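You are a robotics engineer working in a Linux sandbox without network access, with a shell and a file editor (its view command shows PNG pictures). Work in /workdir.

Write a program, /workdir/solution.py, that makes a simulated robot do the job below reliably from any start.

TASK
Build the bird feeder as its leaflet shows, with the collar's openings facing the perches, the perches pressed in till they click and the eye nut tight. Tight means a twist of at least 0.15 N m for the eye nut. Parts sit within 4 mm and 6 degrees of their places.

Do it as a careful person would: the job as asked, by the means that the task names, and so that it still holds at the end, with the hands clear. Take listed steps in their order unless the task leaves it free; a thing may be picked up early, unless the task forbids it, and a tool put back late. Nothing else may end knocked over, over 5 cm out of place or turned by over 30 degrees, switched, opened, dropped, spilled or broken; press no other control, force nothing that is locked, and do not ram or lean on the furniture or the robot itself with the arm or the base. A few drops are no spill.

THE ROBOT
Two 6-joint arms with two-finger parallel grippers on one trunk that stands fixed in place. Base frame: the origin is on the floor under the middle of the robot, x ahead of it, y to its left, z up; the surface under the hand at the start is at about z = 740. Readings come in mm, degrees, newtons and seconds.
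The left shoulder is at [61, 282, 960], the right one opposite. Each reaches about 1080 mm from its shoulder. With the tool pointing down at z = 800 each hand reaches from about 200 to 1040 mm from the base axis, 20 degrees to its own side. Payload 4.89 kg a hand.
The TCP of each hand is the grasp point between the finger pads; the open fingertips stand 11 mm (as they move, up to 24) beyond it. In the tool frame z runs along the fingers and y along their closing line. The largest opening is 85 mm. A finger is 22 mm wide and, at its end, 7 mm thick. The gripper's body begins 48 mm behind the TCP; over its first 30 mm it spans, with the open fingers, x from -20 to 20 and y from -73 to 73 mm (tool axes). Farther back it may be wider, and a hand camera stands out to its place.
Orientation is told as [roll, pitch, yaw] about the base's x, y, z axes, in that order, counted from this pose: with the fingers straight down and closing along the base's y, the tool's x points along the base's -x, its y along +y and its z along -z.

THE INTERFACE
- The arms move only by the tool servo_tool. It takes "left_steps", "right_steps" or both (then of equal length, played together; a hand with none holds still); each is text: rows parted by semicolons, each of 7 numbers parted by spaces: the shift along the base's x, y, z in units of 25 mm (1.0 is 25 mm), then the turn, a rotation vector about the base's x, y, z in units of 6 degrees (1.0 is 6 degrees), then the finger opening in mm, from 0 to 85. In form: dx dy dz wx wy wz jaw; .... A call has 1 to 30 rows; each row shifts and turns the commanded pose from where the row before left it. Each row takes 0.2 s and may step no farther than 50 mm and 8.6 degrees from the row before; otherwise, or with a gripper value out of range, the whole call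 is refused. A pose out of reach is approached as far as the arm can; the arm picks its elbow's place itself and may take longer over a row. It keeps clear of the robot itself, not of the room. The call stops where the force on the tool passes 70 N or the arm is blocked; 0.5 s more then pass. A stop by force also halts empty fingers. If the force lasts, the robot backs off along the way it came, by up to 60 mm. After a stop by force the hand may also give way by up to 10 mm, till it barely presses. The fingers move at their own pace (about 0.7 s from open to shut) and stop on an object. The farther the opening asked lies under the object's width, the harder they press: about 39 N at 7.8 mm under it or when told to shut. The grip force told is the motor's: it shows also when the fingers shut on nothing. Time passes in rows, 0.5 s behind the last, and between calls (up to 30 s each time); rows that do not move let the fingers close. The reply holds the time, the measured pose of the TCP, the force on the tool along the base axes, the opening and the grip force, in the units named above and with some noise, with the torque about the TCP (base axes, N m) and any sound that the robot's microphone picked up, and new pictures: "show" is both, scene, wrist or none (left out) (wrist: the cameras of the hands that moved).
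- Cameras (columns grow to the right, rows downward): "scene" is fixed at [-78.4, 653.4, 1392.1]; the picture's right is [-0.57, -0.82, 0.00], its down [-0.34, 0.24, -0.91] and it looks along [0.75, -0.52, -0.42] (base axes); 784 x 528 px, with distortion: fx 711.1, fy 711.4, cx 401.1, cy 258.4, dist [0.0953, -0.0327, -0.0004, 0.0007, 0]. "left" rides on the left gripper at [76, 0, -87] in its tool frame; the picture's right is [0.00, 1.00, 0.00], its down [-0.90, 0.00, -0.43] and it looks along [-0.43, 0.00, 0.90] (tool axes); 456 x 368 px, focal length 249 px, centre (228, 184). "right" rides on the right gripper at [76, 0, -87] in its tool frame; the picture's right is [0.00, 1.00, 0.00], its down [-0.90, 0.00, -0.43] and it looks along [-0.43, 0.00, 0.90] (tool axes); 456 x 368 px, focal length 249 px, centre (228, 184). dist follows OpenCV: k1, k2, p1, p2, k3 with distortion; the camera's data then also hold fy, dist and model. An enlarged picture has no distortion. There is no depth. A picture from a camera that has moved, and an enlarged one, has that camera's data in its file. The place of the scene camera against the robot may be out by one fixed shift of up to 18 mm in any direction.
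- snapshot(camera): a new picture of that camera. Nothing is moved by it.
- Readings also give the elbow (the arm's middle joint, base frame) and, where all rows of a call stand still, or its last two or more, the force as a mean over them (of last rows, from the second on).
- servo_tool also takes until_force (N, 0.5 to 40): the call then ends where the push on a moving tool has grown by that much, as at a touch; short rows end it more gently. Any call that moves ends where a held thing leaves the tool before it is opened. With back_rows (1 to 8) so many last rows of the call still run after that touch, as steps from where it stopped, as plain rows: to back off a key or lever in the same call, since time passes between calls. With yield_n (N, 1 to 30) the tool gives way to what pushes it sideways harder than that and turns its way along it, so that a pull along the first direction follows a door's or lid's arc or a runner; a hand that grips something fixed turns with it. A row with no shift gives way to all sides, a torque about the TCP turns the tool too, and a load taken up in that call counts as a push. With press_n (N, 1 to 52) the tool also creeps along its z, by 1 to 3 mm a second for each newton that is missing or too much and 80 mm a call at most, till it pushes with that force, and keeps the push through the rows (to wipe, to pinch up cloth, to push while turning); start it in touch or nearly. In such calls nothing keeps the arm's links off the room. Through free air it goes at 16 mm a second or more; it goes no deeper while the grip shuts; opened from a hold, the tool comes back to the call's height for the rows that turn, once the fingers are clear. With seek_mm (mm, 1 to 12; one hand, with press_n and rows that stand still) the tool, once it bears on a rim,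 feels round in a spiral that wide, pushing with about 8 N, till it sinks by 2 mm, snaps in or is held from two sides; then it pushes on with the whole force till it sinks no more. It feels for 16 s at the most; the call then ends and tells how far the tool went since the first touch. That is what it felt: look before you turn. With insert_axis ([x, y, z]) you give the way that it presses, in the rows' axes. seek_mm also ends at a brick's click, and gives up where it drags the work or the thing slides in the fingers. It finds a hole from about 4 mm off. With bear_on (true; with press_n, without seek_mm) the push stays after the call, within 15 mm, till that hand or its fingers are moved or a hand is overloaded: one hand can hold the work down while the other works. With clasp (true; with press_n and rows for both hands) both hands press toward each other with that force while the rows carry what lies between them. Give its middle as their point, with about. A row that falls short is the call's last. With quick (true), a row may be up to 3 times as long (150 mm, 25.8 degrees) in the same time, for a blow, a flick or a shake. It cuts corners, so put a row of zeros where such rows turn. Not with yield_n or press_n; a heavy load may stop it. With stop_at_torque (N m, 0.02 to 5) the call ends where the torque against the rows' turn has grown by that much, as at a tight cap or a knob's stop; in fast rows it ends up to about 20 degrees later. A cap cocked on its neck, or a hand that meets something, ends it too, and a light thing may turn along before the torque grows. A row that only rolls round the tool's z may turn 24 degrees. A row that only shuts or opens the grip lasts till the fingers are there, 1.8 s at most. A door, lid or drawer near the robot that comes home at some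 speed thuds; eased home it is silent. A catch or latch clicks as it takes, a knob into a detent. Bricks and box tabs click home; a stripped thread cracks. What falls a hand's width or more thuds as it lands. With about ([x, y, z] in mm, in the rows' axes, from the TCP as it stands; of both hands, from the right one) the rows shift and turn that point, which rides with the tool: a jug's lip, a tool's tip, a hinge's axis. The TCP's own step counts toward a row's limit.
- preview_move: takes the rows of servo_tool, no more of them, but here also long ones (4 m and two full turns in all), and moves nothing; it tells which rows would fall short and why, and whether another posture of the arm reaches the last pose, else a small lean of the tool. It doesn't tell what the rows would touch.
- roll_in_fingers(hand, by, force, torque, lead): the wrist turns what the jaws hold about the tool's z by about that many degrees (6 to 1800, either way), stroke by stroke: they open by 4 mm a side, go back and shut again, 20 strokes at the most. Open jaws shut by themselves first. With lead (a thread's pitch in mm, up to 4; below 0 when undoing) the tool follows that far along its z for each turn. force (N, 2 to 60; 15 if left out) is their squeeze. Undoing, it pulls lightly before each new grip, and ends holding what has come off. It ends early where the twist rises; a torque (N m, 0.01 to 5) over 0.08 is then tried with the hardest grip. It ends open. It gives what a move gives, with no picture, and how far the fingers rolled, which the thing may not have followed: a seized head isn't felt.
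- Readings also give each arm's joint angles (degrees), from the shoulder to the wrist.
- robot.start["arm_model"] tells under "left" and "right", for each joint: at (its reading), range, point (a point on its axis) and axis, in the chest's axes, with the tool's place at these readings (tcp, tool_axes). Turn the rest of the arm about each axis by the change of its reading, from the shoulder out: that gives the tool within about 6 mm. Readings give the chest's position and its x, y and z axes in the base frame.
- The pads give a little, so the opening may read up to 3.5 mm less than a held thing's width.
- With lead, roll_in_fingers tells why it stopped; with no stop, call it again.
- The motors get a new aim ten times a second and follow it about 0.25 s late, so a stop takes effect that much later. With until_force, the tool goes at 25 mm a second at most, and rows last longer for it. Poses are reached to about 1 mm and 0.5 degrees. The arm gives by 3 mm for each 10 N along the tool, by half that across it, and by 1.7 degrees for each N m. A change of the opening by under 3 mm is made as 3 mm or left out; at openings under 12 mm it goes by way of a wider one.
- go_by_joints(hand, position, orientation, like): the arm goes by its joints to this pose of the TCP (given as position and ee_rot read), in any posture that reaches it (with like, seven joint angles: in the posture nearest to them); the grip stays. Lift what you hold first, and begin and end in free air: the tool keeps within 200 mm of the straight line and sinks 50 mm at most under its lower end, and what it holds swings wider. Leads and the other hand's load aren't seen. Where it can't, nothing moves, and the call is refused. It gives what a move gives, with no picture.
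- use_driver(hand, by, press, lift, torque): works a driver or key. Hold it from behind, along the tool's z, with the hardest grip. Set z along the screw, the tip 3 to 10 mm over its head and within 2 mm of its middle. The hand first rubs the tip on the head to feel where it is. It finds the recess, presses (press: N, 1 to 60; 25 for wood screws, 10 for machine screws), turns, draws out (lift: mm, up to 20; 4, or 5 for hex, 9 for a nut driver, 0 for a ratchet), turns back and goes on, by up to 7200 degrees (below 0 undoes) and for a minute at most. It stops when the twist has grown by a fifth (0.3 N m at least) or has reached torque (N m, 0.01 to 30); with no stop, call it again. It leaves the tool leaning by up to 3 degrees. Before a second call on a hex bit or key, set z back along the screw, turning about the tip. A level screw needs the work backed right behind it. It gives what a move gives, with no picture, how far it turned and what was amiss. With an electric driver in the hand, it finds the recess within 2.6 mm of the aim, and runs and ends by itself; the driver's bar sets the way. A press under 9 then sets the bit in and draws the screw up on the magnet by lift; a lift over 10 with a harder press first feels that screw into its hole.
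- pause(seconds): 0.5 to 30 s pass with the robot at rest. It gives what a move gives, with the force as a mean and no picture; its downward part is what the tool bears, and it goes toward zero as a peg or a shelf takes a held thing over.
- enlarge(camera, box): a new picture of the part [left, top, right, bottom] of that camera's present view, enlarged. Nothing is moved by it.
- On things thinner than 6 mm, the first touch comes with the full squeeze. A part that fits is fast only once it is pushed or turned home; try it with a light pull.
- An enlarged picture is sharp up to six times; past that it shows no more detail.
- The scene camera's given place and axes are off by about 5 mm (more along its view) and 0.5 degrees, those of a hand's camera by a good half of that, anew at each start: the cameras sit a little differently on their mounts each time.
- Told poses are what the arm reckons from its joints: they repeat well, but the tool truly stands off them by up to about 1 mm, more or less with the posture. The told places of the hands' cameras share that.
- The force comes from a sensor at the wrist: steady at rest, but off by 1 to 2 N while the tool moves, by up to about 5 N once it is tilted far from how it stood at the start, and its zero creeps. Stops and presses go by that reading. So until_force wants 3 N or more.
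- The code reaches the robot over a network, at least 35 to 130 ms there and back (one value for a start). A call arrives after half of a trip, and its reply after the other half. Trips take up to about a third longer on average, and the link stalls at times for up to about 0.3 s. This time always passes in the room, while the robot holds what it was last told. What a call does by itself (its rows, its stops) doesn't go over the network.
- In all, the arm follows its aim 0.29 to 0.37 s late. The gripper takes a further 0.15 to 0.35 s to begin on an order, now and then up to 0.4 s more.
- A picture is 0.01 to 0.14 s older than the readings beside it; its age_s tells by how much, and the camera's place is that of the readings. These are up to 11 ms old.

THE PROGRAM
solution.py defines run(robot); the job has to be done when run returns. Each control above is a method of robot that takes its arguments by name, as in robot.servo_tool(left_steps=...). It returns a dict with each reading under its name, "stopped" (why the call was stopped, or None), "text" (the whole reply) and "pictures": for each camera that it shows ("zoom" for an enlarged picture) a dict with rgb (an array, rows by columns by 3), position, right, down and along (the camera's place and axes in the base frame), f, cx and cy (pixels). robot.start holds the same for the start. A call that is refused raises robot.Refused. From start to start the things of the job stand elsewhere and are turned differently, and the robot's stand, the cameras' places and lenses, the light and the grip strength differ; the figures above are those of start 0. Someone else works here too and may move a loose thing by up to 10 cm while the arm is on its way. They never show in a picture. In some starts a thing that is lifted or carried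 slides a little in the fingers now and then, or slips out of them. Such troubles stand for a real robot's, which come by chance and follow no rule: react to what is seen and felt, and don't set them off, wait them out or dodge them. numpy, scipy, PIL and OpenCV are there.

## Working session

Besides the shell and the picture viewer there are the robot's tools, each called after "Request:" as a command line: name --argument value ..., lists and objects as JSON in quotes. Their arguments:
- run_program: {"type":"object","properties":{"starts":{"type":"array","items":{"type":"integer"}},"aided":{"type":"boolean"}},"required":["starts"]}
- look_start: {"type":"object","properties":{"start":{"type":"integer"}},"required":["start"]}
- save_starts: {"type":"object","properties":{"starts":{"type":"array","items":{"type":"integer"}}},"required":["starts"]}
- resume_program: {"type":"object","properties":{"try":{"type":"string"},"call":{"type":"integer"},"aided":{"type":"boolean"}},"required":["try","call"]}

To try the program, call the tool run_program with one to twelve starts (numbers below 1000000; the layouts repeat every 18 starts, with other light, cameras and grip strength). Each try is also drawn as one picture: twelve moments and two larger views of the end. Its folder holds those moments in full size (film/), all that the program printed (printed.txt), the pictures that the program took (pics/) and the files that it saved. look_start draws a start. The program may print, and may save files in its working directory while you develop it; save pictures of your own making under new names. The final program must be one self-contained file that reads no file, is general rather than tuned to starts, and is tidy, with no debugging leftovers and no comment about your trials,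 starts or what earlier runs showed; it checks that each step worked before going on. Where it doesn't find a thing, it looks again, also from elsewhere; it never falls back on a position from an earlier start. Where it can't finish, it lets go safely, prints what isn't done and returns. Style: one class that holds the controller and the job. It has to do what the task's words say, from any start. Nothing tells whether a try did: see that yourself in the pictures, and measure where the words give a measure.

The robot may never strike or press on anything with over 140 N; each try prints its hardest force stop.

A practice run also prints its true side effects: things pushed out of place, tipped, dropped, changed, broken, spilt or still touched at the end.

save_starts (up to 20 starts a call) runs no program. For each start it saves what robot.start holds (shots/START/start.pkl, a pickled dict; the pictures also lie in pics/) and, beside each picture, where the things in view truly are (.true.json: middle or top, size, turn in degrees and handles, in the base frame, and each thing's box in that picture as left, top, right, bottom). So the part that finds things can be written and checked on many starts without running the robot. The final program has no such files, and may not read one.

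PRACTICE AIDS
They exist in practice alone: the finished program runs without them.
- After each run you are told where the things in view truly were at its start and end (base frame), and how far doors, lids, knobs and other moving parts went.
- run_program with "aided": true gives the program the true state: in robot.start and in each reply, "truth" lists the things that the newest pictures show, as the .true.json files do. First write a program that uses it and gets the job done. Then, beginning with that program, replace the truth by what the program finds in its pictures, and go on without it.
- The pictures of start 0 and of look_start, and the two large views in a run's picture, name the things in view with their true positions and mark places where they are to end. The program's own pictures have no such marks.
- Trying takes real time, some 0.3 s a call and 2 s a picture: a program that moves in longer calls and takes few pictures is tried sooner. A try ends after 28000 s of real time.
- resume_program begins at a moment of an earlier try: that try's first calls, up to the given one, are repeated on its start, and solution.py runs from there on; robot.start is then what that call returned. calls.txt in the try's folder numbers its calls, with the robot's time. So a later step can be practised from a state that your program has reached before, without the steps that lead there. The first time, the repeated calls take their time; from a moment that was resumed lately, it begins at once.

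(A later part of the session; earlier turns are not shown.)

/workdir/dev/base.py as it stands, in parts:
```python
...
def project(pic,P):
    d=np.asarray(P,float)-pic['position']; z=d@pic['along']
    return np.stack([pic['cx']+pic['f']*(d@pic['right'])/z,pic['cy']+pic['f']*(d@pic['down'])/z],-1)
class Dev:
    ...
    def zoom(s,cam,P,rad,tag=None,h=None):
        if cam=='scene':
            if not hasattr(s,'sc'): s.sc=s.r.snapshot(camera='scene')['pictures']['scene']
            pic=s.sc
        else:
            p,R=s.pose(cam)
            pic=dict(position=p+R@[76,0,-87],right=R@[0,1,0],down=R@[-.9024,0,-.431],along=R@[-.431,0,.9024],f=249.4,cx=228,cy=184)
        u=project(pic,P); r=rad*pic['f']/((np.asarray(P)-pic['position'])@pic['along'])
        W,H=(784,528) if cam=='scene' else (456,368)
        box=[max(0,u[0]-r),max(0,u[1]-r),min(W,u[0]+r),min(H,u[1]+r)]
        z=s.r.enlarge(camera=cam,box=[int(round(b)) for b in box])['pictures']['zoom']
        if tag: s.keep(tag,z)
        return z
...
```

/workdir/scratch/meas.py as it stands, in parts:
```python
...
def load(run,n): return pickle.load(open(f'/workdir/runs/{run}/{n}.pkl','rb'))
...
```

View /workdir/scratch/a.png

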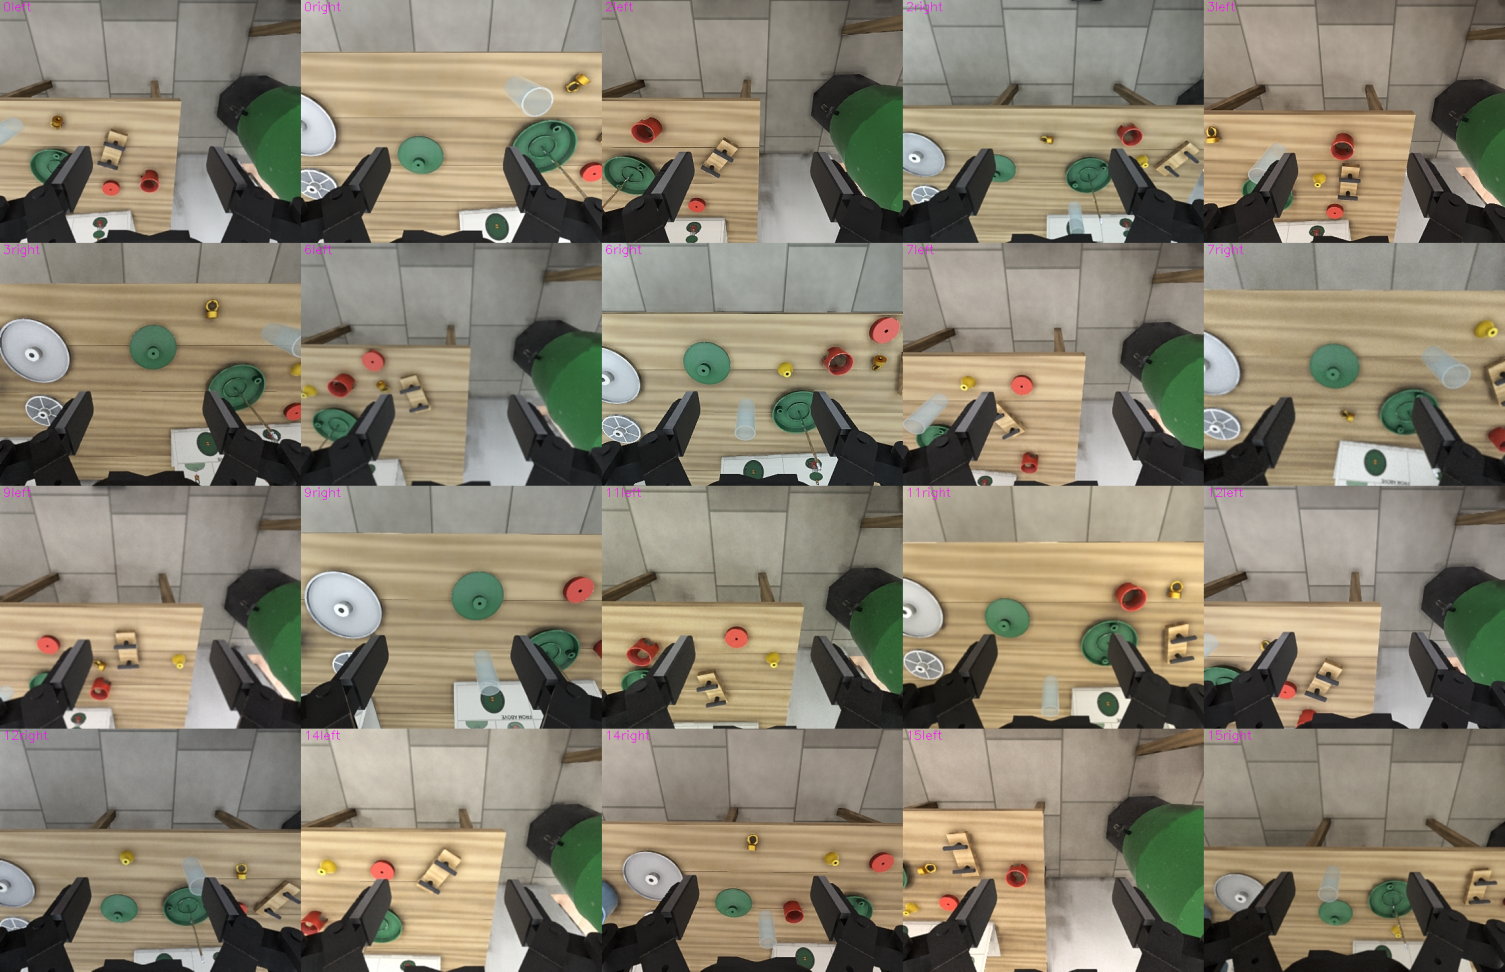

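```bash
mkdir -p /workdir/src && cd /workdir && cat > src/a_head.py <<'E'
"""Builds the bird feeder as its leaflet shows.

Lengths are in mm and angles in degrees. A pose is a 4 x 4 matrix; a part's own frame has
its origin in the middle of its underside and its z along its axis.
"""
import itertools
from types import SimpleNamespace

import cv2
import numpy as np
from scipy.spatial.transform import Rotation


def pose(position=(0, 0, 0), turn=(0, 0, 0)):
    """The pose at a position, turned by a rotation vector."""
    matrix = np.eye(4)
    matrix[:3, :3] = cv2.Rodrigues(np.radians(np.array(turn, float)))[0]
    matrix[:3, 3] = position
    return matrix


def inverse(place):
    return np.linalg.inv(place)


def carry(place, points):
    """Points of a frame, told in the frame that its pose is told in."""
    return np.asarray(points, float) @ place[:3, :3].T + place[:3, 3]


def raised(place, height):
    return pose((0, 0, height)) @ place


def turn_of(place):
    """The rotation vector of a pose."""
    return Rotation.from_matrix(place[:3, :3]).as_rotvec(degrees=True)


def yaw_of(place):
    return np.degrees(np.arctan2(-place[0, 1], place[1, 1]))


def wrapped(angle, period=360):
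    return (angle + period / 2) % period - period / 2


def sine(angle):
    return np.sin(np.radians(angle))


def cosine(angle):
    return np.cos(np.radians(angle))


def tool_pose(position, angles):
    """The tool's pose for a position and the roll, pitch and yaw that the robot tells."""
    matrix = pose(position)
    matrix[:3, :3] = Rotation.from_euler('xyz', angles, degrees=True).as_matrix() * (-1, 1, -1)
    return matrix


def angles_of(tool):
    return Rotation.from_matrix(tool[:3, :3] * (-1, 1, -1)).as_euler('xyz', degrees=True)


def circle(radius, height, count=48, x=0):
    angles = np.arange(count) * 360 / count
    return np.c_[x + radius * cosine(angles), radius * sine(angles), np.full(count, height)]


def hull(*profile, place=pose(), count=48):
    """The corners of a convex solid of revolution, from its (radius, height) profile."""
    return carry(place, np.vstack([circle(radius, height, count) for radius, height in profile]))


def skin(*profile, place=pose()):
    """Points some 7 mm apart on the surface that a (radius, height) profile sweeps."""
    stations = [profile[-1]]
    for start, end in zip(profile, profile[1:]):
        count = int(np.hypot(*np.subtract(end, start)) / 7) + 1
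        stations.extend(np.linspace(start, end, count, endpoint=False))
    return carry(place, np.vstack([circle(r, z, int(r * .9) + 3) for r, z in stations]))


def describe(**figures):
    """A kind of part.

    colour, solids, bore and creases give its looks and surface its bulk. rests lists how it
    can lie, as (tilt, yaw after which it looks the same, height over the table). It is
    gripped across width, depth behind the fingertips, which stay above its height floor,
    with the tool leaning by one of leans; if it lies on its side, at its height waist.
    seat is its height in the feeder and entry its height when it first meets the feeder.
    """
    part = SimpleNamespace(**{'bore': (), 'creases': (), 'flat': False, 'keyed': False,
                              'entry': ROD_TIP, **figures})
    part.corners = np.vstack(part.solids)
    part.radius = np.hypot(*part.surface[:, :2].T).max()
    part.height = part.surface[:, 2].max()
    part.middle = np.array([0, 0, (part.corners[:, 2].min() + part.corners[:, 2].max()) / 2])
    return part


ROD_TIP = 178
SOCKET_OFFSET = 58
PERCH_BAR = pose((0, 0, 30), (90, 0, 0))
NUT_EYE = [pose((0, 0, 27), (30 * k, 0, 0)) @ pose((0, 12, 0)) for k in range(12)]
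PARTS = {
    'dish': describe(
        colour='green', solids=[hull((77.8, 16))], keyed=True,
        creases=[circle(74.3, 16, 96), circle(34, 10)]
        + [circle(r, 19, 20, side * SOCKET_OFFSET) for r in (9, 4) for side in (1, -1)],
        surface=np.vstack([skin((78, 0), (78, 16), (66, 18), (48, 18), (34, 10)),
                           skin((3, 10), (3, ROD_TIP))]),
        rests=[(0, 0, 0)], width=6, depth=12, floor=65, leans=(38, 32, 45), seat=0),
    'cone': describe(
        colour='yellow',
        solids=[hull((19.5, 0), (19.5, 4.4), (9, 17.5)), hull((9, 17.5), (9, 28))],
        creases=[circle(9, 28, 24), circle(4, 28, 16)],
        surface=skin((19.5, 0), (19.5, 4.4), (9, 17.5), (9, 28)),
        rests=[(0, 0, 0), (114, 360, 0)],
        width=18, depth=8, floor=16.4, leans=(38, 43), waist=23, seat=6),
    'collar': describe(
        colour='red', solids=[hull((28.9, 0), (28.9, 40))], keyed=True,
        bore=[circle(22, 0), circle(22, 28), circle(26.8, 40)], creases=[circle(28.9, 40)],
        surface=skin((29, 0), (29, 40)), rests=[(0, 0, 0), (90, 180, 0)],
        width=58, depth=10, floor=17.3, leans=(38, 43), waist=24, seat=6),
    'perch': describe(
        colour='black', keyed=True, flat=True,
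        solids=[hull((6, -30), (6, 30), place=PERCH_BAR, count=24),
                hull((7, 10), (7, 30), count=24), hull((3.5, 6), (3.5, 10), count=12)],
        surface=np.vstack([skin((6, -30), (6, 30), place=PERCH_BAR),
                           skin((3.5, 0), (3.5, 10), (7, 10), (7, 30))]),
        rests=[(0, 180, 10), (90, 360, 0)],
        width=14, depth=7, floor=18.4, leans=(30, 38, -30, -38), waist=30, seat=11, entry=19),
    'tube': describe(
        colour='pale', solids=[hull((25, 0), (25, 100))],
        bore=[circle(22, 0), circle(22, 100)], creases=[circle(25, 100), circle(22, 100)],
        surface=skin((25, 0), (25, 100)), rests=[(0, 0, 0), (90, 180, 0)],
        width=50, depth=14, floor=70, leans=(30, 38, 45), waist=70, seat=34),
    'top': describe(
        colour='red', solids=[hull((29, 0), (29, 13), (28, 14))], creases=[circle(4, 14, 16)],
        surface=skin((29, 0), (29, 14), (4, 14)), rests=[(0, 0, 0)],
        width=58, depth=7, floor=2, leans=(25, 32, 38), waist=7, seat=126),
    'roof': describe(
        colour='green',
        solids=[hull((60, 0), (60, 3.4), (14, 25), count=72), hull((14, 25), (14, 37))],
        creases=[circle(14, 37, 32), circle(4, 37, 16)],
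        surface=skin((60, 0), (60, 3.4), (14, 25), (14, 37)), rests=[(0, 0, 0)],
        width=27, depth=7, floor=25.7, leans=(20, 28, 35), waist=31, seat=131),
    'nut': describe(
        colour='yellow', keyed=False, flat=True,
        solids=[hull((12.5, 0), (12.5, 12), (5, 16), count=32)]
        + [hull((2.4, -3.6), (2.4, 3.6), place=piece, count=10) for piece in NUT_EYE],
        surface=np.vstack([skin((12.5, 0), (12.5, 12), (5, 16))]
                          + [skin((2.4, 0), place=piece) for piece in NUT_EYE]),
        rests=[(0, 180, 0), (108.5, 360, 0)],
        width=5, depth=8, floor=19, leans=(0,), waist=7, seat=174),
}
ORDER = ('cone', 'collar', 'perch 1', 'perch 2', 'tube', 'top', 'roof', 'nut')
HANDS = ('left', 'right')


def part_of(name):
    return PARTS[name.split()[0]]


def fingertip(gap):
    """How far the fingertips stand beyond the TCP."""
    return np.sqrt(57 ** 2 - (gap / 2 - 5) ** 2) - 33


def hand_boxes(gap):
    """Boxes round the pad, finger, link, palm, body, plug and camera, for y >= 0."""
    tip, y = fingertip(gap), gap / 2
    return np.array([[(-11, y, tip - 20), (11, y + 8, tip)],
                     [(-13.5, y, tip - 40), (13.5, y + 15, tip - 20)],
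                     [(-19, max(y - 12, 0), -46), (19, y + 28, tip - 38)],
                     [(-20, 0, -100), (20, max(66, y + 32), -46)],
                     [(-38, 0, -145), (38, 42, -100)],
                     [(-57, 0, -125), (-33, 20, -85)],
                     [(35, 0, -132), (101, 16, -84)]])


class FeederBuilder:
    """Finds the parts with the hand cameras and puts them together."""

    def __init__(self, robot):
        self.robot = robot
        self.reading = robot.start
        self.sounds = []
        self.table = 740.
        self.arms = {hand: self.describe_arm(hand) for hand in HANDS}
        self.places = {}
        self.mounted = {}
        self.block = np.empty((0, 3))
        self.clutter = np.empty((0, 3))
        self.cells = np.stack(np.meshgrid(np.arange(400., 1300, 10), np.arange(-800., 700, 10),
                                          indexing='ij'), -1)
        self.room = np.zeros(self.cells.shape[:2])

E
cat > src/b_arm.py <<'E'
    # ---- The arms

    def describe_arm(self, hand):
        model, picture = self.reading['arm_model'][hand], self.reading['pictures'][hand]
        points, across = np.array(model['point']), np.array(model['axis'][1])
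        flat = points - np.outer(points @ across, across)
        lengths = np.linalg.norm(np.diff(flat[[1, 3, 4, 6]], axis=0), axis=1)
        return SimpleNamespace(
            base=points[0] + self.reading['chest position'], upper=lengths[0], fore=lengths[1],
            link=abs((points[6] - points[5]) @ model['axis'][5]),
            tool=(model['tcp'] - points[5]) @ model['axis'][6],
            offset=(points[6] - points[0]) @ across,
            mount=inverse(self.measured(hand)) @ self.told_camera(picture), correction=pose(),
            lens=(picture['f'], np.array([picture['cx'], picture['cy']]), picture['rgb'].shape),
            wood=np.array([.11, .22, 5.2]), aim=self.measured(hand), jaw=85., load=None)

    def measured(self, hand):
        return tool_pose(self.reading[hand + '_position'], self.reading[hand + '_ee_rot'])

    def gap(self, hand):
        return self.reading[hand + '_finger_gap']

    def force(self, hand):
        return np.array(self.reading.get(hand + '_mean force', self.reading[hand + '_ft_force']))

    def servo(self, hand, steps, **options):
        """Plays steps (shift in mm, turn in degrees); tells whether they ran to their end."""
        arm = self.arms[hand]
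        rows = ['%.4f %.4f %.4f %.4f %.4f %.4f ' % (*np.divide(step, (25, 25, 25, 6, 6, 6)),)
                + '%.1f' % arm.jaw for step in steps]
        for first in range(0, len(rows), 30):
            try:
                self.reading = self.robot.servo_tool(
                    **{hand + '_steps': ';'.join(rows[first:first + 30])}, **options)
            except self.robot.Refused as refusal:
                raise RuntimeError(f'a move was refused: {refusal}') from refusal
            self.sounds.append(str(self.reading.get('heard', '')))
            if self.reading['stopped']:
                arm.aim = self.measured(hand)
                return False
        return True

    @staticmethod
    def between(start, end, step, turn=8.):
        """Tool poses from start to end, no farther apart than step and turn."""
        first, last = np.r_[start[:3, 3], angles_of(start)], np.r_[end[:3, 3], angles_of(end)]
        change = np.abs(last - first)
        count = int(max(np.linalg.norm(change[:3]) / step,
                        np.hypot(change[4], change[3] + change[5]) / turn)) + 1
        return [tool_pose(row[:3], row[3:]) for row in np.linspace(first, last, count + 1)]

    def glide(self, hand, target, step=35., rest=0, **options):
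        """Moves the tool straight to a pose; tells whether it got there without a stop."""
        arm = self.arms[hand]
        path = self.between(arm.aim, target, step)
        steps = [np.r_[after[:3, 3] - before[:3, 3], turn_of(after @ inverse(before))]
                 for before, after in zip(path, path[1:])]
        if not self.servo(hand, steps + [np.zeros(6)] * rest, **options):
            return False
        arm.aim, reached = target.copy(), self.measured(hand)
        if np.linalg.norm(self.force(hand)) < 3:
            if np.linalg.norm(reached[:3, 3] - target[:3, 3]) > 1.2:
                arm.aim[:3, 3] = reached[:3, 3]
            if np.linalg.norm(turn_of(reached @ inverse(target))) > 1.2:
                arm.aim[:3, :3] = reached[:3, :3]
        return True

    def move(self, hand, target, step=35., rest=1):
        """Moves through free air."""
        arrived = self.glide(hand, target, step, rest)
        self.check_hold(hand)
        if not arrived:
            raise RuntimeError(f'the {hand} arm was stopped: {self.reading["stopped"]}')

    def set_jaw(self, hand, opening):
        self.arms[hand].jaw = min(opening, 85)
        self.servo(hand, [np.zeros(6)] * 4)

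    def check_hold(self, hand):
        arm = self.arms[hand]
        if arm.load and self.gap(hand) < arm.load.width - min(4, arm.load.width / 2):
            name, arm.load = arm.load.name, None
            raise RuntimeError(f'the {name} slipped out of the fingers')

    def links(self, hand, tool):
        """The reach and the roll that a pose leaves to spare, and the axes of the links."""
        arm, ahead = self.arms[hand], tool[:3, 2]
        wrist = tool[:3, 3] - arm.tool * ahead - arm.base
        bearing = np.degrees(np.arctan2(wrist[1], wrist[0]) - np.arcsin(
            np.clip(arm.offset / np.hypot(*wrist[:2]), -1, 1)))
        out = np.array([cosine(bearing), sine(bearing), 0])
        across = np.array([-out[1], out[0], 0])
        link = np.array([-ahead[2] * across[1], ahead[2] * across[0], ahead @ out])
        link /= np.linalg.norm(link)
        joint = wrist - arm.link * link
        span = np.hypot(joint @ out, joint[2])
        bend = (arm.upper ** 2 + span ** 2 - arm.fore ** 2) / (2 * arm.upper * span)
        slope = np.arctan2(joint[2], joint @ out) + np.arccos(min(bend, 1))
        elbow = arm.upper * (np.cos(slope) * out + (0, 0, np.sin(slope)))
        roll = np.degrees(np.arctan2(link @ tool[:3, 1], -link @ tool[:3, 0]))
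        roll = max(abs(roll), abs(bearing - yaw_of(tool)))
        side = arm.offset * across
        axes = np.array([(elbow, joint - side), (joint - 1.1 * side, joint),
                         (joint - 15 * link, wrist), (wrist - 15 * ahead, wrist + 70 * ahead)])
        return arm.upper + arm.fore - span, 168 - roll, axes + arm.base

    def clearances(self, hand, tool, gap, cloud, load=None):
        """Room left round the hand's boxes, the arm's links and the load; None if out of reach."""
        reach, roll, axes = self.links(hand, tool)
        if reach < 3 or roll < 0:
            return None
        near = carry(inverse(tool), cloud)
        near = near[np.einsum('ij,ij->i', near, near) < 220 ** 2]
        low, high = hand_boxes(gap).transpose(1, 0, 2)
        folded = np.c_[near[:, 0], np.abs(near[:, 1]), near[:, 2]][:, None]
        outside = np.maximum(np.maximum(low - folded, folded - high), 0)
        boxes = np.sqrt(np.einsum('ijk,ijk->ij', outside, outside).min(0, initial=1e4))
        up = tool[2, :3]
        bottoms = (np.minimum(low * up, high * up) @ (1, 0, 1) - high[:, 1] * abs(up[1])
                   + tool[2, 3] - self.table)
        offsets = cloud[cloud[:, 2] > axes[..., 2].min() - 110][:, None] - axes[:, 0]
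        along = axes[:, 1] - axes[:, 0]
        share = np.clip((offsets * along).sum(2) / (along * along).sum(1), 0, 1)
        links = np.linalg.norm(offsets - share[..., None] * along, axis=2).min(0, initial=200)
        links = np.minimum(links, axes[..., 2].min(1) - self.table) - 58
        room = np.r_[np.minimum(boxes, bottoms) - (1, 1, 2, 4, 4, 4, 4), links]
        if load:
            part, local = part_of(load.name), carry(inverse(load.grip), near)
            apart = np.maximum(np.hypot(*local[:, :2].T) - part.radius,
                               np.abs(local[:, 2] - part.height / 2) - part.height / 2)
            bottom = carry(tool @ load.grip, part.surface)[:, 2].min() - self.table
            room = np.r_[room, min(apart.min(initial=100), bottom)]
        return room

    def strain(self, hand, tool, gap, cloud, rise=0):
        """How awkward a pose and the way straight up from it are; infinite if impossible."""
        reach, roll, _ = self.links(hand, tool)
        reach = min(reach, self.links(hand, raised(tool, rise))[0])
        if reach < 4 or roll < 0:
            return np.inf
        least = np.inf
        for height in np.linspace(0, rise, int(rise / 35) + 1 + (rise > 0)):
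            least = np.minimum(least, self.clearances(hand, raised(tool, height), gap, cloud))
            if least.min() <= 0:
                return np.inf
        crowding = (1.5 / (least[:2] + 2)).sum() + 12 / (least[2:].min() + 3)
        return crowding + 20 / reach + ((168 - roll) / 120) ** 2

    def obstacles(self, without=None):
        """Points on everything that stands on the table, but for one part."""
        return np.vstack([self.block, self.clutter] + [
            carry(place, part_of(name).surface)
            for name, place in self.things().items() if name != without])

    def things(self):
        """The poses of all parts that are not in a hand."""
        return {**self.places,
                **{name: self.places['dish'] @ seat for name, seat in self.mounted.items()}}

    def within_reach(self, hand, tool):
        """The pose, drawn toward the shoulder as far as it takes to reach it."""
        inward = (self.arms[hand].base - tool[:3, 3]) * (1, 1, 0)
        while self.links(hand, tool)[0] < 3.5:
            tool = pose(inward / np.linalg.norm(inward) * 6) @ tool
        return tool

    def travel(self, hand, target):
        """Takes a hand up, over everything in its way, and down to a pose."""
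        arm = self.arms[hand]
        self.park(HANDS[hand == 'left'])
        cloud, gap = self.obstacles(), self.gap(hand)

        def room(start, end, load):
            rooms = (self.clearances(hand, tool, gap, cloud, load)
                     for tool in self.between(start, end, 25, 10))
            return (-np.inf if found is None else found.min() for found in rooms)

        lowest = min(arm.aim[2, 3], target[2, 3])
        for margin, level in itertools.product((14, 6) if arm.load else (35, 14, 6),
                                               lowest + np.arange(0, 350, 25)):
            first, second = (self.within_reach(hand, raised(end, max(level - end[2, 3], 0)))
                             for end in (arm.aim, target))
            if (all(found > margin for found in room(first, second, arm.load))
                    and all(found > -1 for found in room(second, target, None))):
                break
        else:
            raise RuntimeError(f'the {hand} hand finds no free way')
        for stop in (first, second, target):
            if np.abs(stop - arm.aim).max() > .01:
                self.move(hand, stop, 25 if arm.load else 40)

    def park(self, hand):
        """Draws a hand back to its own side, above everything on the table."""
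        arm = self.arms[hand]
        home = tool_pose((430, arm.base[1] * 1.1, self.table + 330), (0, 0, 0))
        if np.linalg.norm(arm.aim[:3, 3] - home[:3, 3]) > 20:
            rise = self.table + 300 - arm.aim[2, 3]
            if rise > 10:
                self.move(hand, self.within_reach(hand, raised(arm.aim, rise)), 45, 0)
            self.move(hand, home, 45, 0)

E
cat > src/c_see.py <<'E'
    # ---- The cameras

    @staticmethod
    def told_camera(picture):
        camera = pose(picture['position'])
        camera[:3, :3] = np.c_[picture['right'], picture['down'], picture['along']]
        return camera

    def camera(self, view):
        return view.told @ self.arms[view.hand].correction

    def project(self, view, points):
        """Where points show in a picture, as (column, row) from its first pixel's middle."""
        camera = self.camera(view)
        local = (points - camera[:3, 3]) @ camera[:3, :3]
        return view.centre - .5 + view.focal * local[..., :2] / np.maximum(local[..., 2:], 5)

    def point_at(self, view, pixel, height):
        """The point at a height that a pixel shows."""
        camera = self.camera(view)
        ray = camera[:3, :3] @ np.r_[(pixel + .5 - view.centre) / view.focal, 1]
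        return camera[:3, 3] + ray * (height - camera[2, 3]) / min(ray[2], -.05)

    def scale(self, view, point):
        """Pixels to the mm at a point."""
        camera = self.camera(view)
        return view.focal / max((point - camera[:3, 3]) @ camera[:3, 2], 5)

    @staticmethod
    def sample(image, pixels, outside=0):
        pixels = np.asarray(pixels, np.float32)
        flat = pixels.reshape(-1, pixels.shape[-2], 2)
        values = cv2.remap(image, flat, None, cv2.INTER_LINEAR, borderValue=(outside,) * 3)
        return values.reshape(pixels.shape[:-1] + image.shape[2:])

    @staticmethod
    def fill(mask, pixels, value=1):
        corners = np.round(np.clip(pixels, -5000, 5000) * 16).astype(np.int32)
        cv2.fillConvexPoly(mask, cv2.convexHull(corners), value, shift=4)

    def picture(self, hand, around=None):
        """A picture of a hand's camera, enlarged to the given points if there are any."""
        arm = self.arms[hand]
        if around is None:
            data = self.robot.snapshot(camera=hand)['pictures'][hand]
        else:
            focal, centre, (rows, columns, _) = arm.lens
            pixels = self.project(SimpleNamespace(hand=hand, focal=focal, centre=centre,
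                                                  told=self.measured(hand) @ arm.mount), around)
            size = np.array([columns, rows])
            half = size / 2 * np.clip(((np.ptp(pixels, axis=0) * 1.2 + 14) / size).max(), .17, 1)
            middle = np.clip((pixels.min(0) + pixels.max(0)) / 2, half, size - half)
            box = [int(round(edge)) for edge in np.r_[middle - half, middle + half]]
            data = self.robot.enlarge(camera=hand, box=box)['pictures']['zoom']
        return self.develop(hand, data, self.gap(hand))

    def develop(self, hand, data, gap):
        """A picture with its camera, the colours in it and what the fingers leave open."""
        arm, told = self.arms[hand], self.told_camera(data)
        view = SimpleNamespace(hand=hand, told=told, tool=told @ inverse(arm.mount),
                               focal=data['f'], centre=np.array([data['cx'], data['cy']]),
                               open=np.ones(data['rgb'].shape[:2], np.float32))
        for box, side in itertools.product(hand_boxes(gap)[:4], (1, -1)):
            corners = np.array(list(itertools.product(*(box + [[-.7], [.7]]).T))) * (1, side, 1)
            self.fill(view.open, self.project(view, carry(view.tool, corners)), 0)
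        rgb = cv2.GaussianBlur(data['rgb'].astype(np.float32), (0, 0), .8)
        red, green, blue = np.log(rgb + 12).transpose(2, 0, 1)
        view.tones = np.dstack([red - green, green - blue, (red + green + blue) / 3])
        warm, gold, light = view.tones.transpose(2, 0, 1)
        wood = (np.abs(warm - .14) < .14) & (np.abs(gold - .28) < .15) & (light > 4.4)
        if wood.mean() > .1:
            arm.wood = np.median(view.tones[wood], axis=0)
        warm, gold, light = (view.tones - arm.wood.astype(np.float32)).transpose(2, 0, 1)

        def over(value, limit, softness):
            return np.clip(.5 + (value - limit) / softness, 0, 1)

        greenish, dark = over(-warm, .27, .12), over(-light, .45, .3)
        grey = over(-.85 * gold - .5 * warm, .1, .08) * (1 - greenish) * over(-warm, -.1, .1)
        view.colours = {
            'green': greenish, 'red': over(warm, .3, .2) * over(-gold, -.35, .2),
            'yellow': over(gold, .22, .2) * (1 - greenish) * over(-warm, -.55, .2),
            'black': grey * dark, 'pale': grey * (1 - dark)}
        view.colours['wood'] = np.maximum(1 - sum(view.colours.values()), 0)
        return view

    def silhouette(self, view, part, place, shape, corner=(0, 0)):
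        """The pixels that a part covers, in a window of the picture."""
        mask = np.zeros(shape, np.uint8)
        for solid in part.solids:
            self.fill(mask, self.project(view, carry(place, solid)) - corner)
        if len(part.bore):
            through = np.ones(shape, np.uint8)
            for rim in part.bore:
                opening = np.zeros(shape, np.uint8)
                self.fill(opening, self.project(view, carry(place, rim)) - corner)
                through &= opening
            mask[through > 0] = 0
        return mask

    def hide(self, view, things):
        """Marks what these parts cover as not to be used."""
        for name, place in things.items():
            mask = self.silhouette(view, part_of(name), place, view.open.shape)
            view.open[cv2.dilate(mask, np.ones((9, 9))) > 0] = 0

    def showing(self, view, part, place):
        """The share of a part that lies in the open part of a picture."""
        return self.sample(view.open, self.project(view, carry(place, part.corners))).mean()

    # ---- Finding the parts

    def resting(self, part, rest, yaw, middle):
        """The pose of a part that rests on the table with its middle over a point."""
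        place = pose(turn=(0, 0, yaw)) @ pose(turn=(0, rest[0], 0))
        place[:2, 3] = middle[:2] - carry(place, part.middle)[:2]
        corners = part.surface if rest[0] == 0 else part.corners
        place[2, 3] = self.table + rest[2] - carry(place, corners)[:, 2].min()
        return place

    def match(self, view, part, place, slack):
        """Slides a part to where it fits a picture best; gives the fit (up to 1) and the pose."""
        middle = carry(place, part.middle)
        scale = self.scale(view, middle)
        band, play = int(max(4 * scale, 2)), int(slack * scale) + 1
        pixels = self.project(view, carry(place, part.corners))
        corner = np.floor(pixels.min(0)) - band - 1
        columns, rows = (pixels.max(0) - corner).astype(int) + band + 3
        if max(columns, rows) > 700:
            return -1, place
        mask = self.silhouette(view, part, place, (rows, columns), corner)
        disc = cv2.getStructuringElement(cv2.MORPH_ELLIPSE, (2 * band + 1,) * 2)
        outer = (cv2.dilate(mask, disc) - mask).astype(np.float32)
        inner = mask - .7 * cv2.erode(mask, disc).astype(np.float32)
        window = np.float32([[1, 0, play - corner[0]], [0, 1, play - corner[1]]])
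        colour, pale, known = (
            cv2.warpAffine(layer, window, (columns + 2 * play, rows + 2 * play))
            for layer in (view.colours[part.colour], view.colours['pale'], view.open))
        scores = (cv2.matchTemplate(colour * known, inner / max(inner.sum(), 1), cv2.TM_CCORR)
                  + cv2.matchTemplate((1 - np.maximum(colour, pale / 2)) * known,
                                      outer / max(outer.sum(), 1), cv2.TM_CCORR) - 1)
        _, score, _, best = cv2.minMaxLoc(scores)
        pixel = self.project(view, middle) + best - play
        return score, pose(self.point_at(view, pixel, middle[2]) - middle) @ place

    def candidates(self, view, part):
        """Resting poses of a part that fit a picture, best first, each with its fit."""
        rows, columns = view.open.shape
        size = np.linalg.norm(np.ptp(part.corners, axis=0)) / 4
        spread = size * self.scale(view, self.point_at(
            view, np.array([columns / 2, rows / 3]), self.table)) / 2
        colour = view.colours[part.colour] * view.open
        blobs = (cv2.GaussianBlur(colour, (0, 0), spread)
                 - cv2.GaussianBlur(colour, (0, 0), 2.5 * spread))
        peaks = np.argwhere((blobs > .1) & (blobs >= cv2.dilate(blobs, np.ones((9, 9)))))
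        peaks = [peak[::-1] for peak in sorted(peaks, key=lambda peak: -blobs[tuple(peak)])
                 if self.on_table(self.point_at(view, peak[::-1], self.table + part.middle[2]))]
        found = []
        for peak, rest in itertools.product(peaks[:10], part.rests):
            height = carry(self.resting(part, rest, 0, np.zeros(3)), part.middle)[2]
            middle, best, yaws = self.point_at(view, peak, height), 0, range(0, rest[1] + 1, 30)
            for slack, step in ((size, 10), (6, 4), (3, 0)):
                (score, place), best = max(
                    ((self.match(view, part, self.resting(part, rest, yaw, middle), slack), yaw)
                     for yaw in yaws), key=lambda option: option[0][0])
                middle = carry(place, part.middle)
                yaws = (best - step, best, best + step) if rest[1] else (0,)
                if score < .1:
                    break
            found.append((score, place))
        return sorted(found, key=lambda option: -option[0])

    def on_table(self, point):
        """Whether a point lies where a part of the job can be."""
        if not self.room.any():
            return True
        row, column = np.round((point[:2] - self.cells[0, 0]) / 10).astype(int)
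        return self.room[max(row - 2, 0):max(row + 3, 0), max(column - 2, 0):max(column + 3, 0)].any()

    def search(self, name, views, near=None):
        """The pose in which a loose part fits the pictures best, or None."""
        part, best, least = part_of(name), None, .3
        others = [(part_of(other), place) for other, place in self.things().items()
                  if other != name and part_of(other).colour == part.colour]
        for view in views:
            for score, place in self.candidates(view, part)[:5]:
                middle = carry(place, part.middle)
                if score < least or any(
                        np.linalg.norm(carry(there, other.middle) - middle) < 25
                        and (other is part or self.match(view, other, there, 6)[0] > score - .1)
                        for other, there in others):
                    continue
                scores = [self.match(other, part, place, 10)[0] for other in views
                          if other is not view and self.showing(other, part, place) > .99]
                score = (score + sum(scores)) / (1.15 + len(scores))
                if near is not None:
                    score -= max(np.linalg.norm(middle - near) - 120, 0) / 1500
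                if score > least:
                    best, least = place, score
        return best

    def contour(self, view, part, place, creases):
        """Points on a part's edges, their normals in the picture, and which are its outline."""
        loops = []
        for solid in part.solids:
            points = carry(place, solid)
            corners = cv2.convexHull(self.project(view, points).astype(np.float32),
                                     returnPoints=False)[:, 0]
            loops.append((points[corners], True))
        eye = carry(inverse(place), self.camera(view)[:3, 3])
        loops += [(carry(place, crease), False) for crease in part.creases
                  if creases and eye[2] > crease[0, 2] + 10]
        covered = self.silhouette(view, part, place, view.open.shape).astype(np.float32)
        found = []
        for points, outline in loops:
            points = np.vstack([points, points[:1]])
            pixels = self.project(view, points)
            sides = np.diff(pixels, axis=0)
            run = np.r_[0, np.cumsum(np.linalg.norm(sides, axis=1) + 1e-6)]
            index = np.interp(np.arange(.1, run[-1], 5), run, np.arange(len(run)))
            whole, share = index.astype(int), (index % 1)[:, None]
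            normals = sides[whole, ::-1] * (1, -1) / np.diff(run)[whole, None]
            at = pixels[whole] + share * sides[whole]
            normals *= np.sign(((at - pixels.mean(0)) * normals).sum(1))[:, None]
            keep = self.sample(view.open, at) > .99
            if outline:
                keep &= self.sample(covered, at + 2.5 * normals) < .3
            points = points[whole] * (1 - share) + points[whole + 1] * share
            found.append(np.c_[points, normals, np.full(len(at), outline)][keep])
        found = np.vstack(found)
        return found[:, :3], found[:, 3:5], found[:, 5] > 0

    def edges(self, view, colour, pixels, normals, outline, width):
        """How far along its normal each point finds its edge, and how clear that edge is."""
        steps = np.arange(-np.ceil(width) - 2.5, np.ceil(width) + 2.6, .5)
        lines = pixels[:, None] + steps[:, None] * normals[:, None]
        tones, own = self.sample(view.tones, lines), self.sample(view.colours[colour], lines)
        strength = np.linalg.norm(tones[:, 5:-3] - tones[:, 3:-5], axis=2)
        strength *= self.sample(view.open, lines[:, 4:-4]) > .99
        leaving = np.maximum(own[:, :-8] - own[:, 8:], 0)
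        steps = steps[4:-4]
        liking = np.where(outline[:, None], .15 + leaving, 1) * np.exp(-(steps / width) ** 2)
        best = np.argmax((np.sqrt(strength) * liking)[:, 1:-1], axis=1) + 1
        rows = np.arange(len(best))
        for _ in range(2):
            around = np.clip(best[:, None] + (0, -1, 1), 1, len(steps) - 2)
            best = around[rows, strength[rows[:, None], around].argmax(1)]
        before, peak, after = (strength[rows, best + k] for k in (-1, 0, 1))
        between = (after - before) / np.maximum(4 * peak - 2 * before - 2 * after, 1e-6)
        return steps[best] + .5 * np.clip(between, -1, 1), np.clip(peak / .05 - .3, 0, 1)

    def fit(self, views, part, place, spread, axes=pose(), widths=(5, 3, 2, 1.2, .8, .6),
            calibrate=False):
        """Fits a part's edges to pictures; gives its pose and the share of edges that agree.

        spread tells how far the pose may be off, along and about the given axes. To
        calibrate, the place of the camera on its hand is fitted along with it.
        """
        arm, middle = self.arms[views[0].hand], carry(place, part.middle)
        pivot = pose(middle - axes[:3, 3]) @ axes
        start, mounting = inverse(pivot) @ place, arm.correction
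        stiffness = 1 / np.square(np.r_[spread, (3, 3, 3, .5, .5, .5) if calibrate else [1e-6] * 6])
        change, agreeing = np.zeros(12), 0
        for width in widths:
            normal, pull, votes = np.diag(stiffness), -stiffness * change, [0]
            for view in views:
                points, normals, outline = self.contour(view, part, place, width <= 2)
                if len(points) < 5:
                    continue
                scale, camera = self.scale(view, middle), self.camera(view)
                pixels, reach = self.project(view, points), max(width * scale, 1.5)
                misses, clear = self.edges(view, part.colour, pixels, normals, outline, reach)
                local = carry(inverse(camera), points)
                slope = np.c_[normals, -(normals * local[:, :2]).sum(1) / local[:, 2]]
                slope *= view.focal / local[:, 2:]
                turned = slope @ camera[:3, :3].T @ pivot[:3, :3]
                lever = carry(inverse(pivot), points) - change[:3]
                jacobian = np.c_[turned, np.radians(np.cross(lever, turned)),
                                 -slope, -np.radians(np.cross(local, slope))]
                weights = clear / (1 + (2.5 * misses / reach) ** 2)
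                weights *= min(60 / len(points), 1) / (.25 + (.15 * scale) ** 2)
                normal += jacobian.T @ (jacobian * weights[:, None])
                pull += jacobian.T @ (misses * weights)
                votes.extend(clear * (np.abs(misses) < .6 + .35 * scale))
            change += np.linalg.solve(normal, pull)
            place, agreeing = pivot @ pose(change[:3], change[3:6]) @ start, np.mean(votes)
            if calibrate:
                arm.correction = mounting @ pose(change[6:9], change[9:])
        return place, agreeing

    def socket_yaw(self, views, place):
        """The dish's pose, turned so that its x runs through the two dark socket holes."""
        yaws = np.arange(-90, 90)
        spots = np.vstack([circle(r, 19, 8, side * SOCKET_OFFSET)
                           for r in (6.8, 1.5) for side in (1, -1)])
        points = np.array([carry(place @ pose(turn=(0, 0, yaw)), spots) for yaw in yaws])
        contrast = 0
        for view in views:
            pixels = self.project(view, points)
            light, known = self.sample(view.tones, pixels)[..., 2], self.sample(view.open, pixels)
            contrast += ((light[:, :16] - light[:, 16:]) * known[:, :16] * known[:, 16:]).sum(1)
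        return place @ pose(turn=(0, 0, yaws[np.argmax(contrast)]))

    def arch_yaw(self, views, place):
        """The collar's pose, turned so that its x runs through the arches, and how sure that is."""
        wall = np.vstack([circle(28.9, height, 240) for height in (2, 4, 6)])
        yaws = np.arange(-90, 90, .5)
        sideways = np.array([-sine(yaws), cosine(yaws), 0 * yaws])
        evidence = 0
        for view in views:
            eye = carry(inverse(place), self.camera(view)[:3, 3])
            rays = eye - wall
            facing = (rays * wall)[:, :2].sum(1) / 28.9 > .15 * np.linalg.norm(rays, axis=1)
            ground = wall - rays * (wall[:, 2:] / rays[:, 2:])
            pixels = self.project(view, carry(place, wall))
            hole = (.5 - self.sample(view.colours['red'], pixels)) * self.sample(view.open, pixels)
            opening = np.maximum(np.abs(wall @ sideways), np.abs(ground @ sideways)) < 12
            evidence += (hole * facing) @ opening
        best = np.convolve(np.r_[evidence[-3:], evidence, evidence[:3]], np.ones(7), 'valid')
        return place @ pose(turn=(0, 0, yaws[np.argmax(best)])), evidence.max() / 48

E
```

```text
(no output)
```

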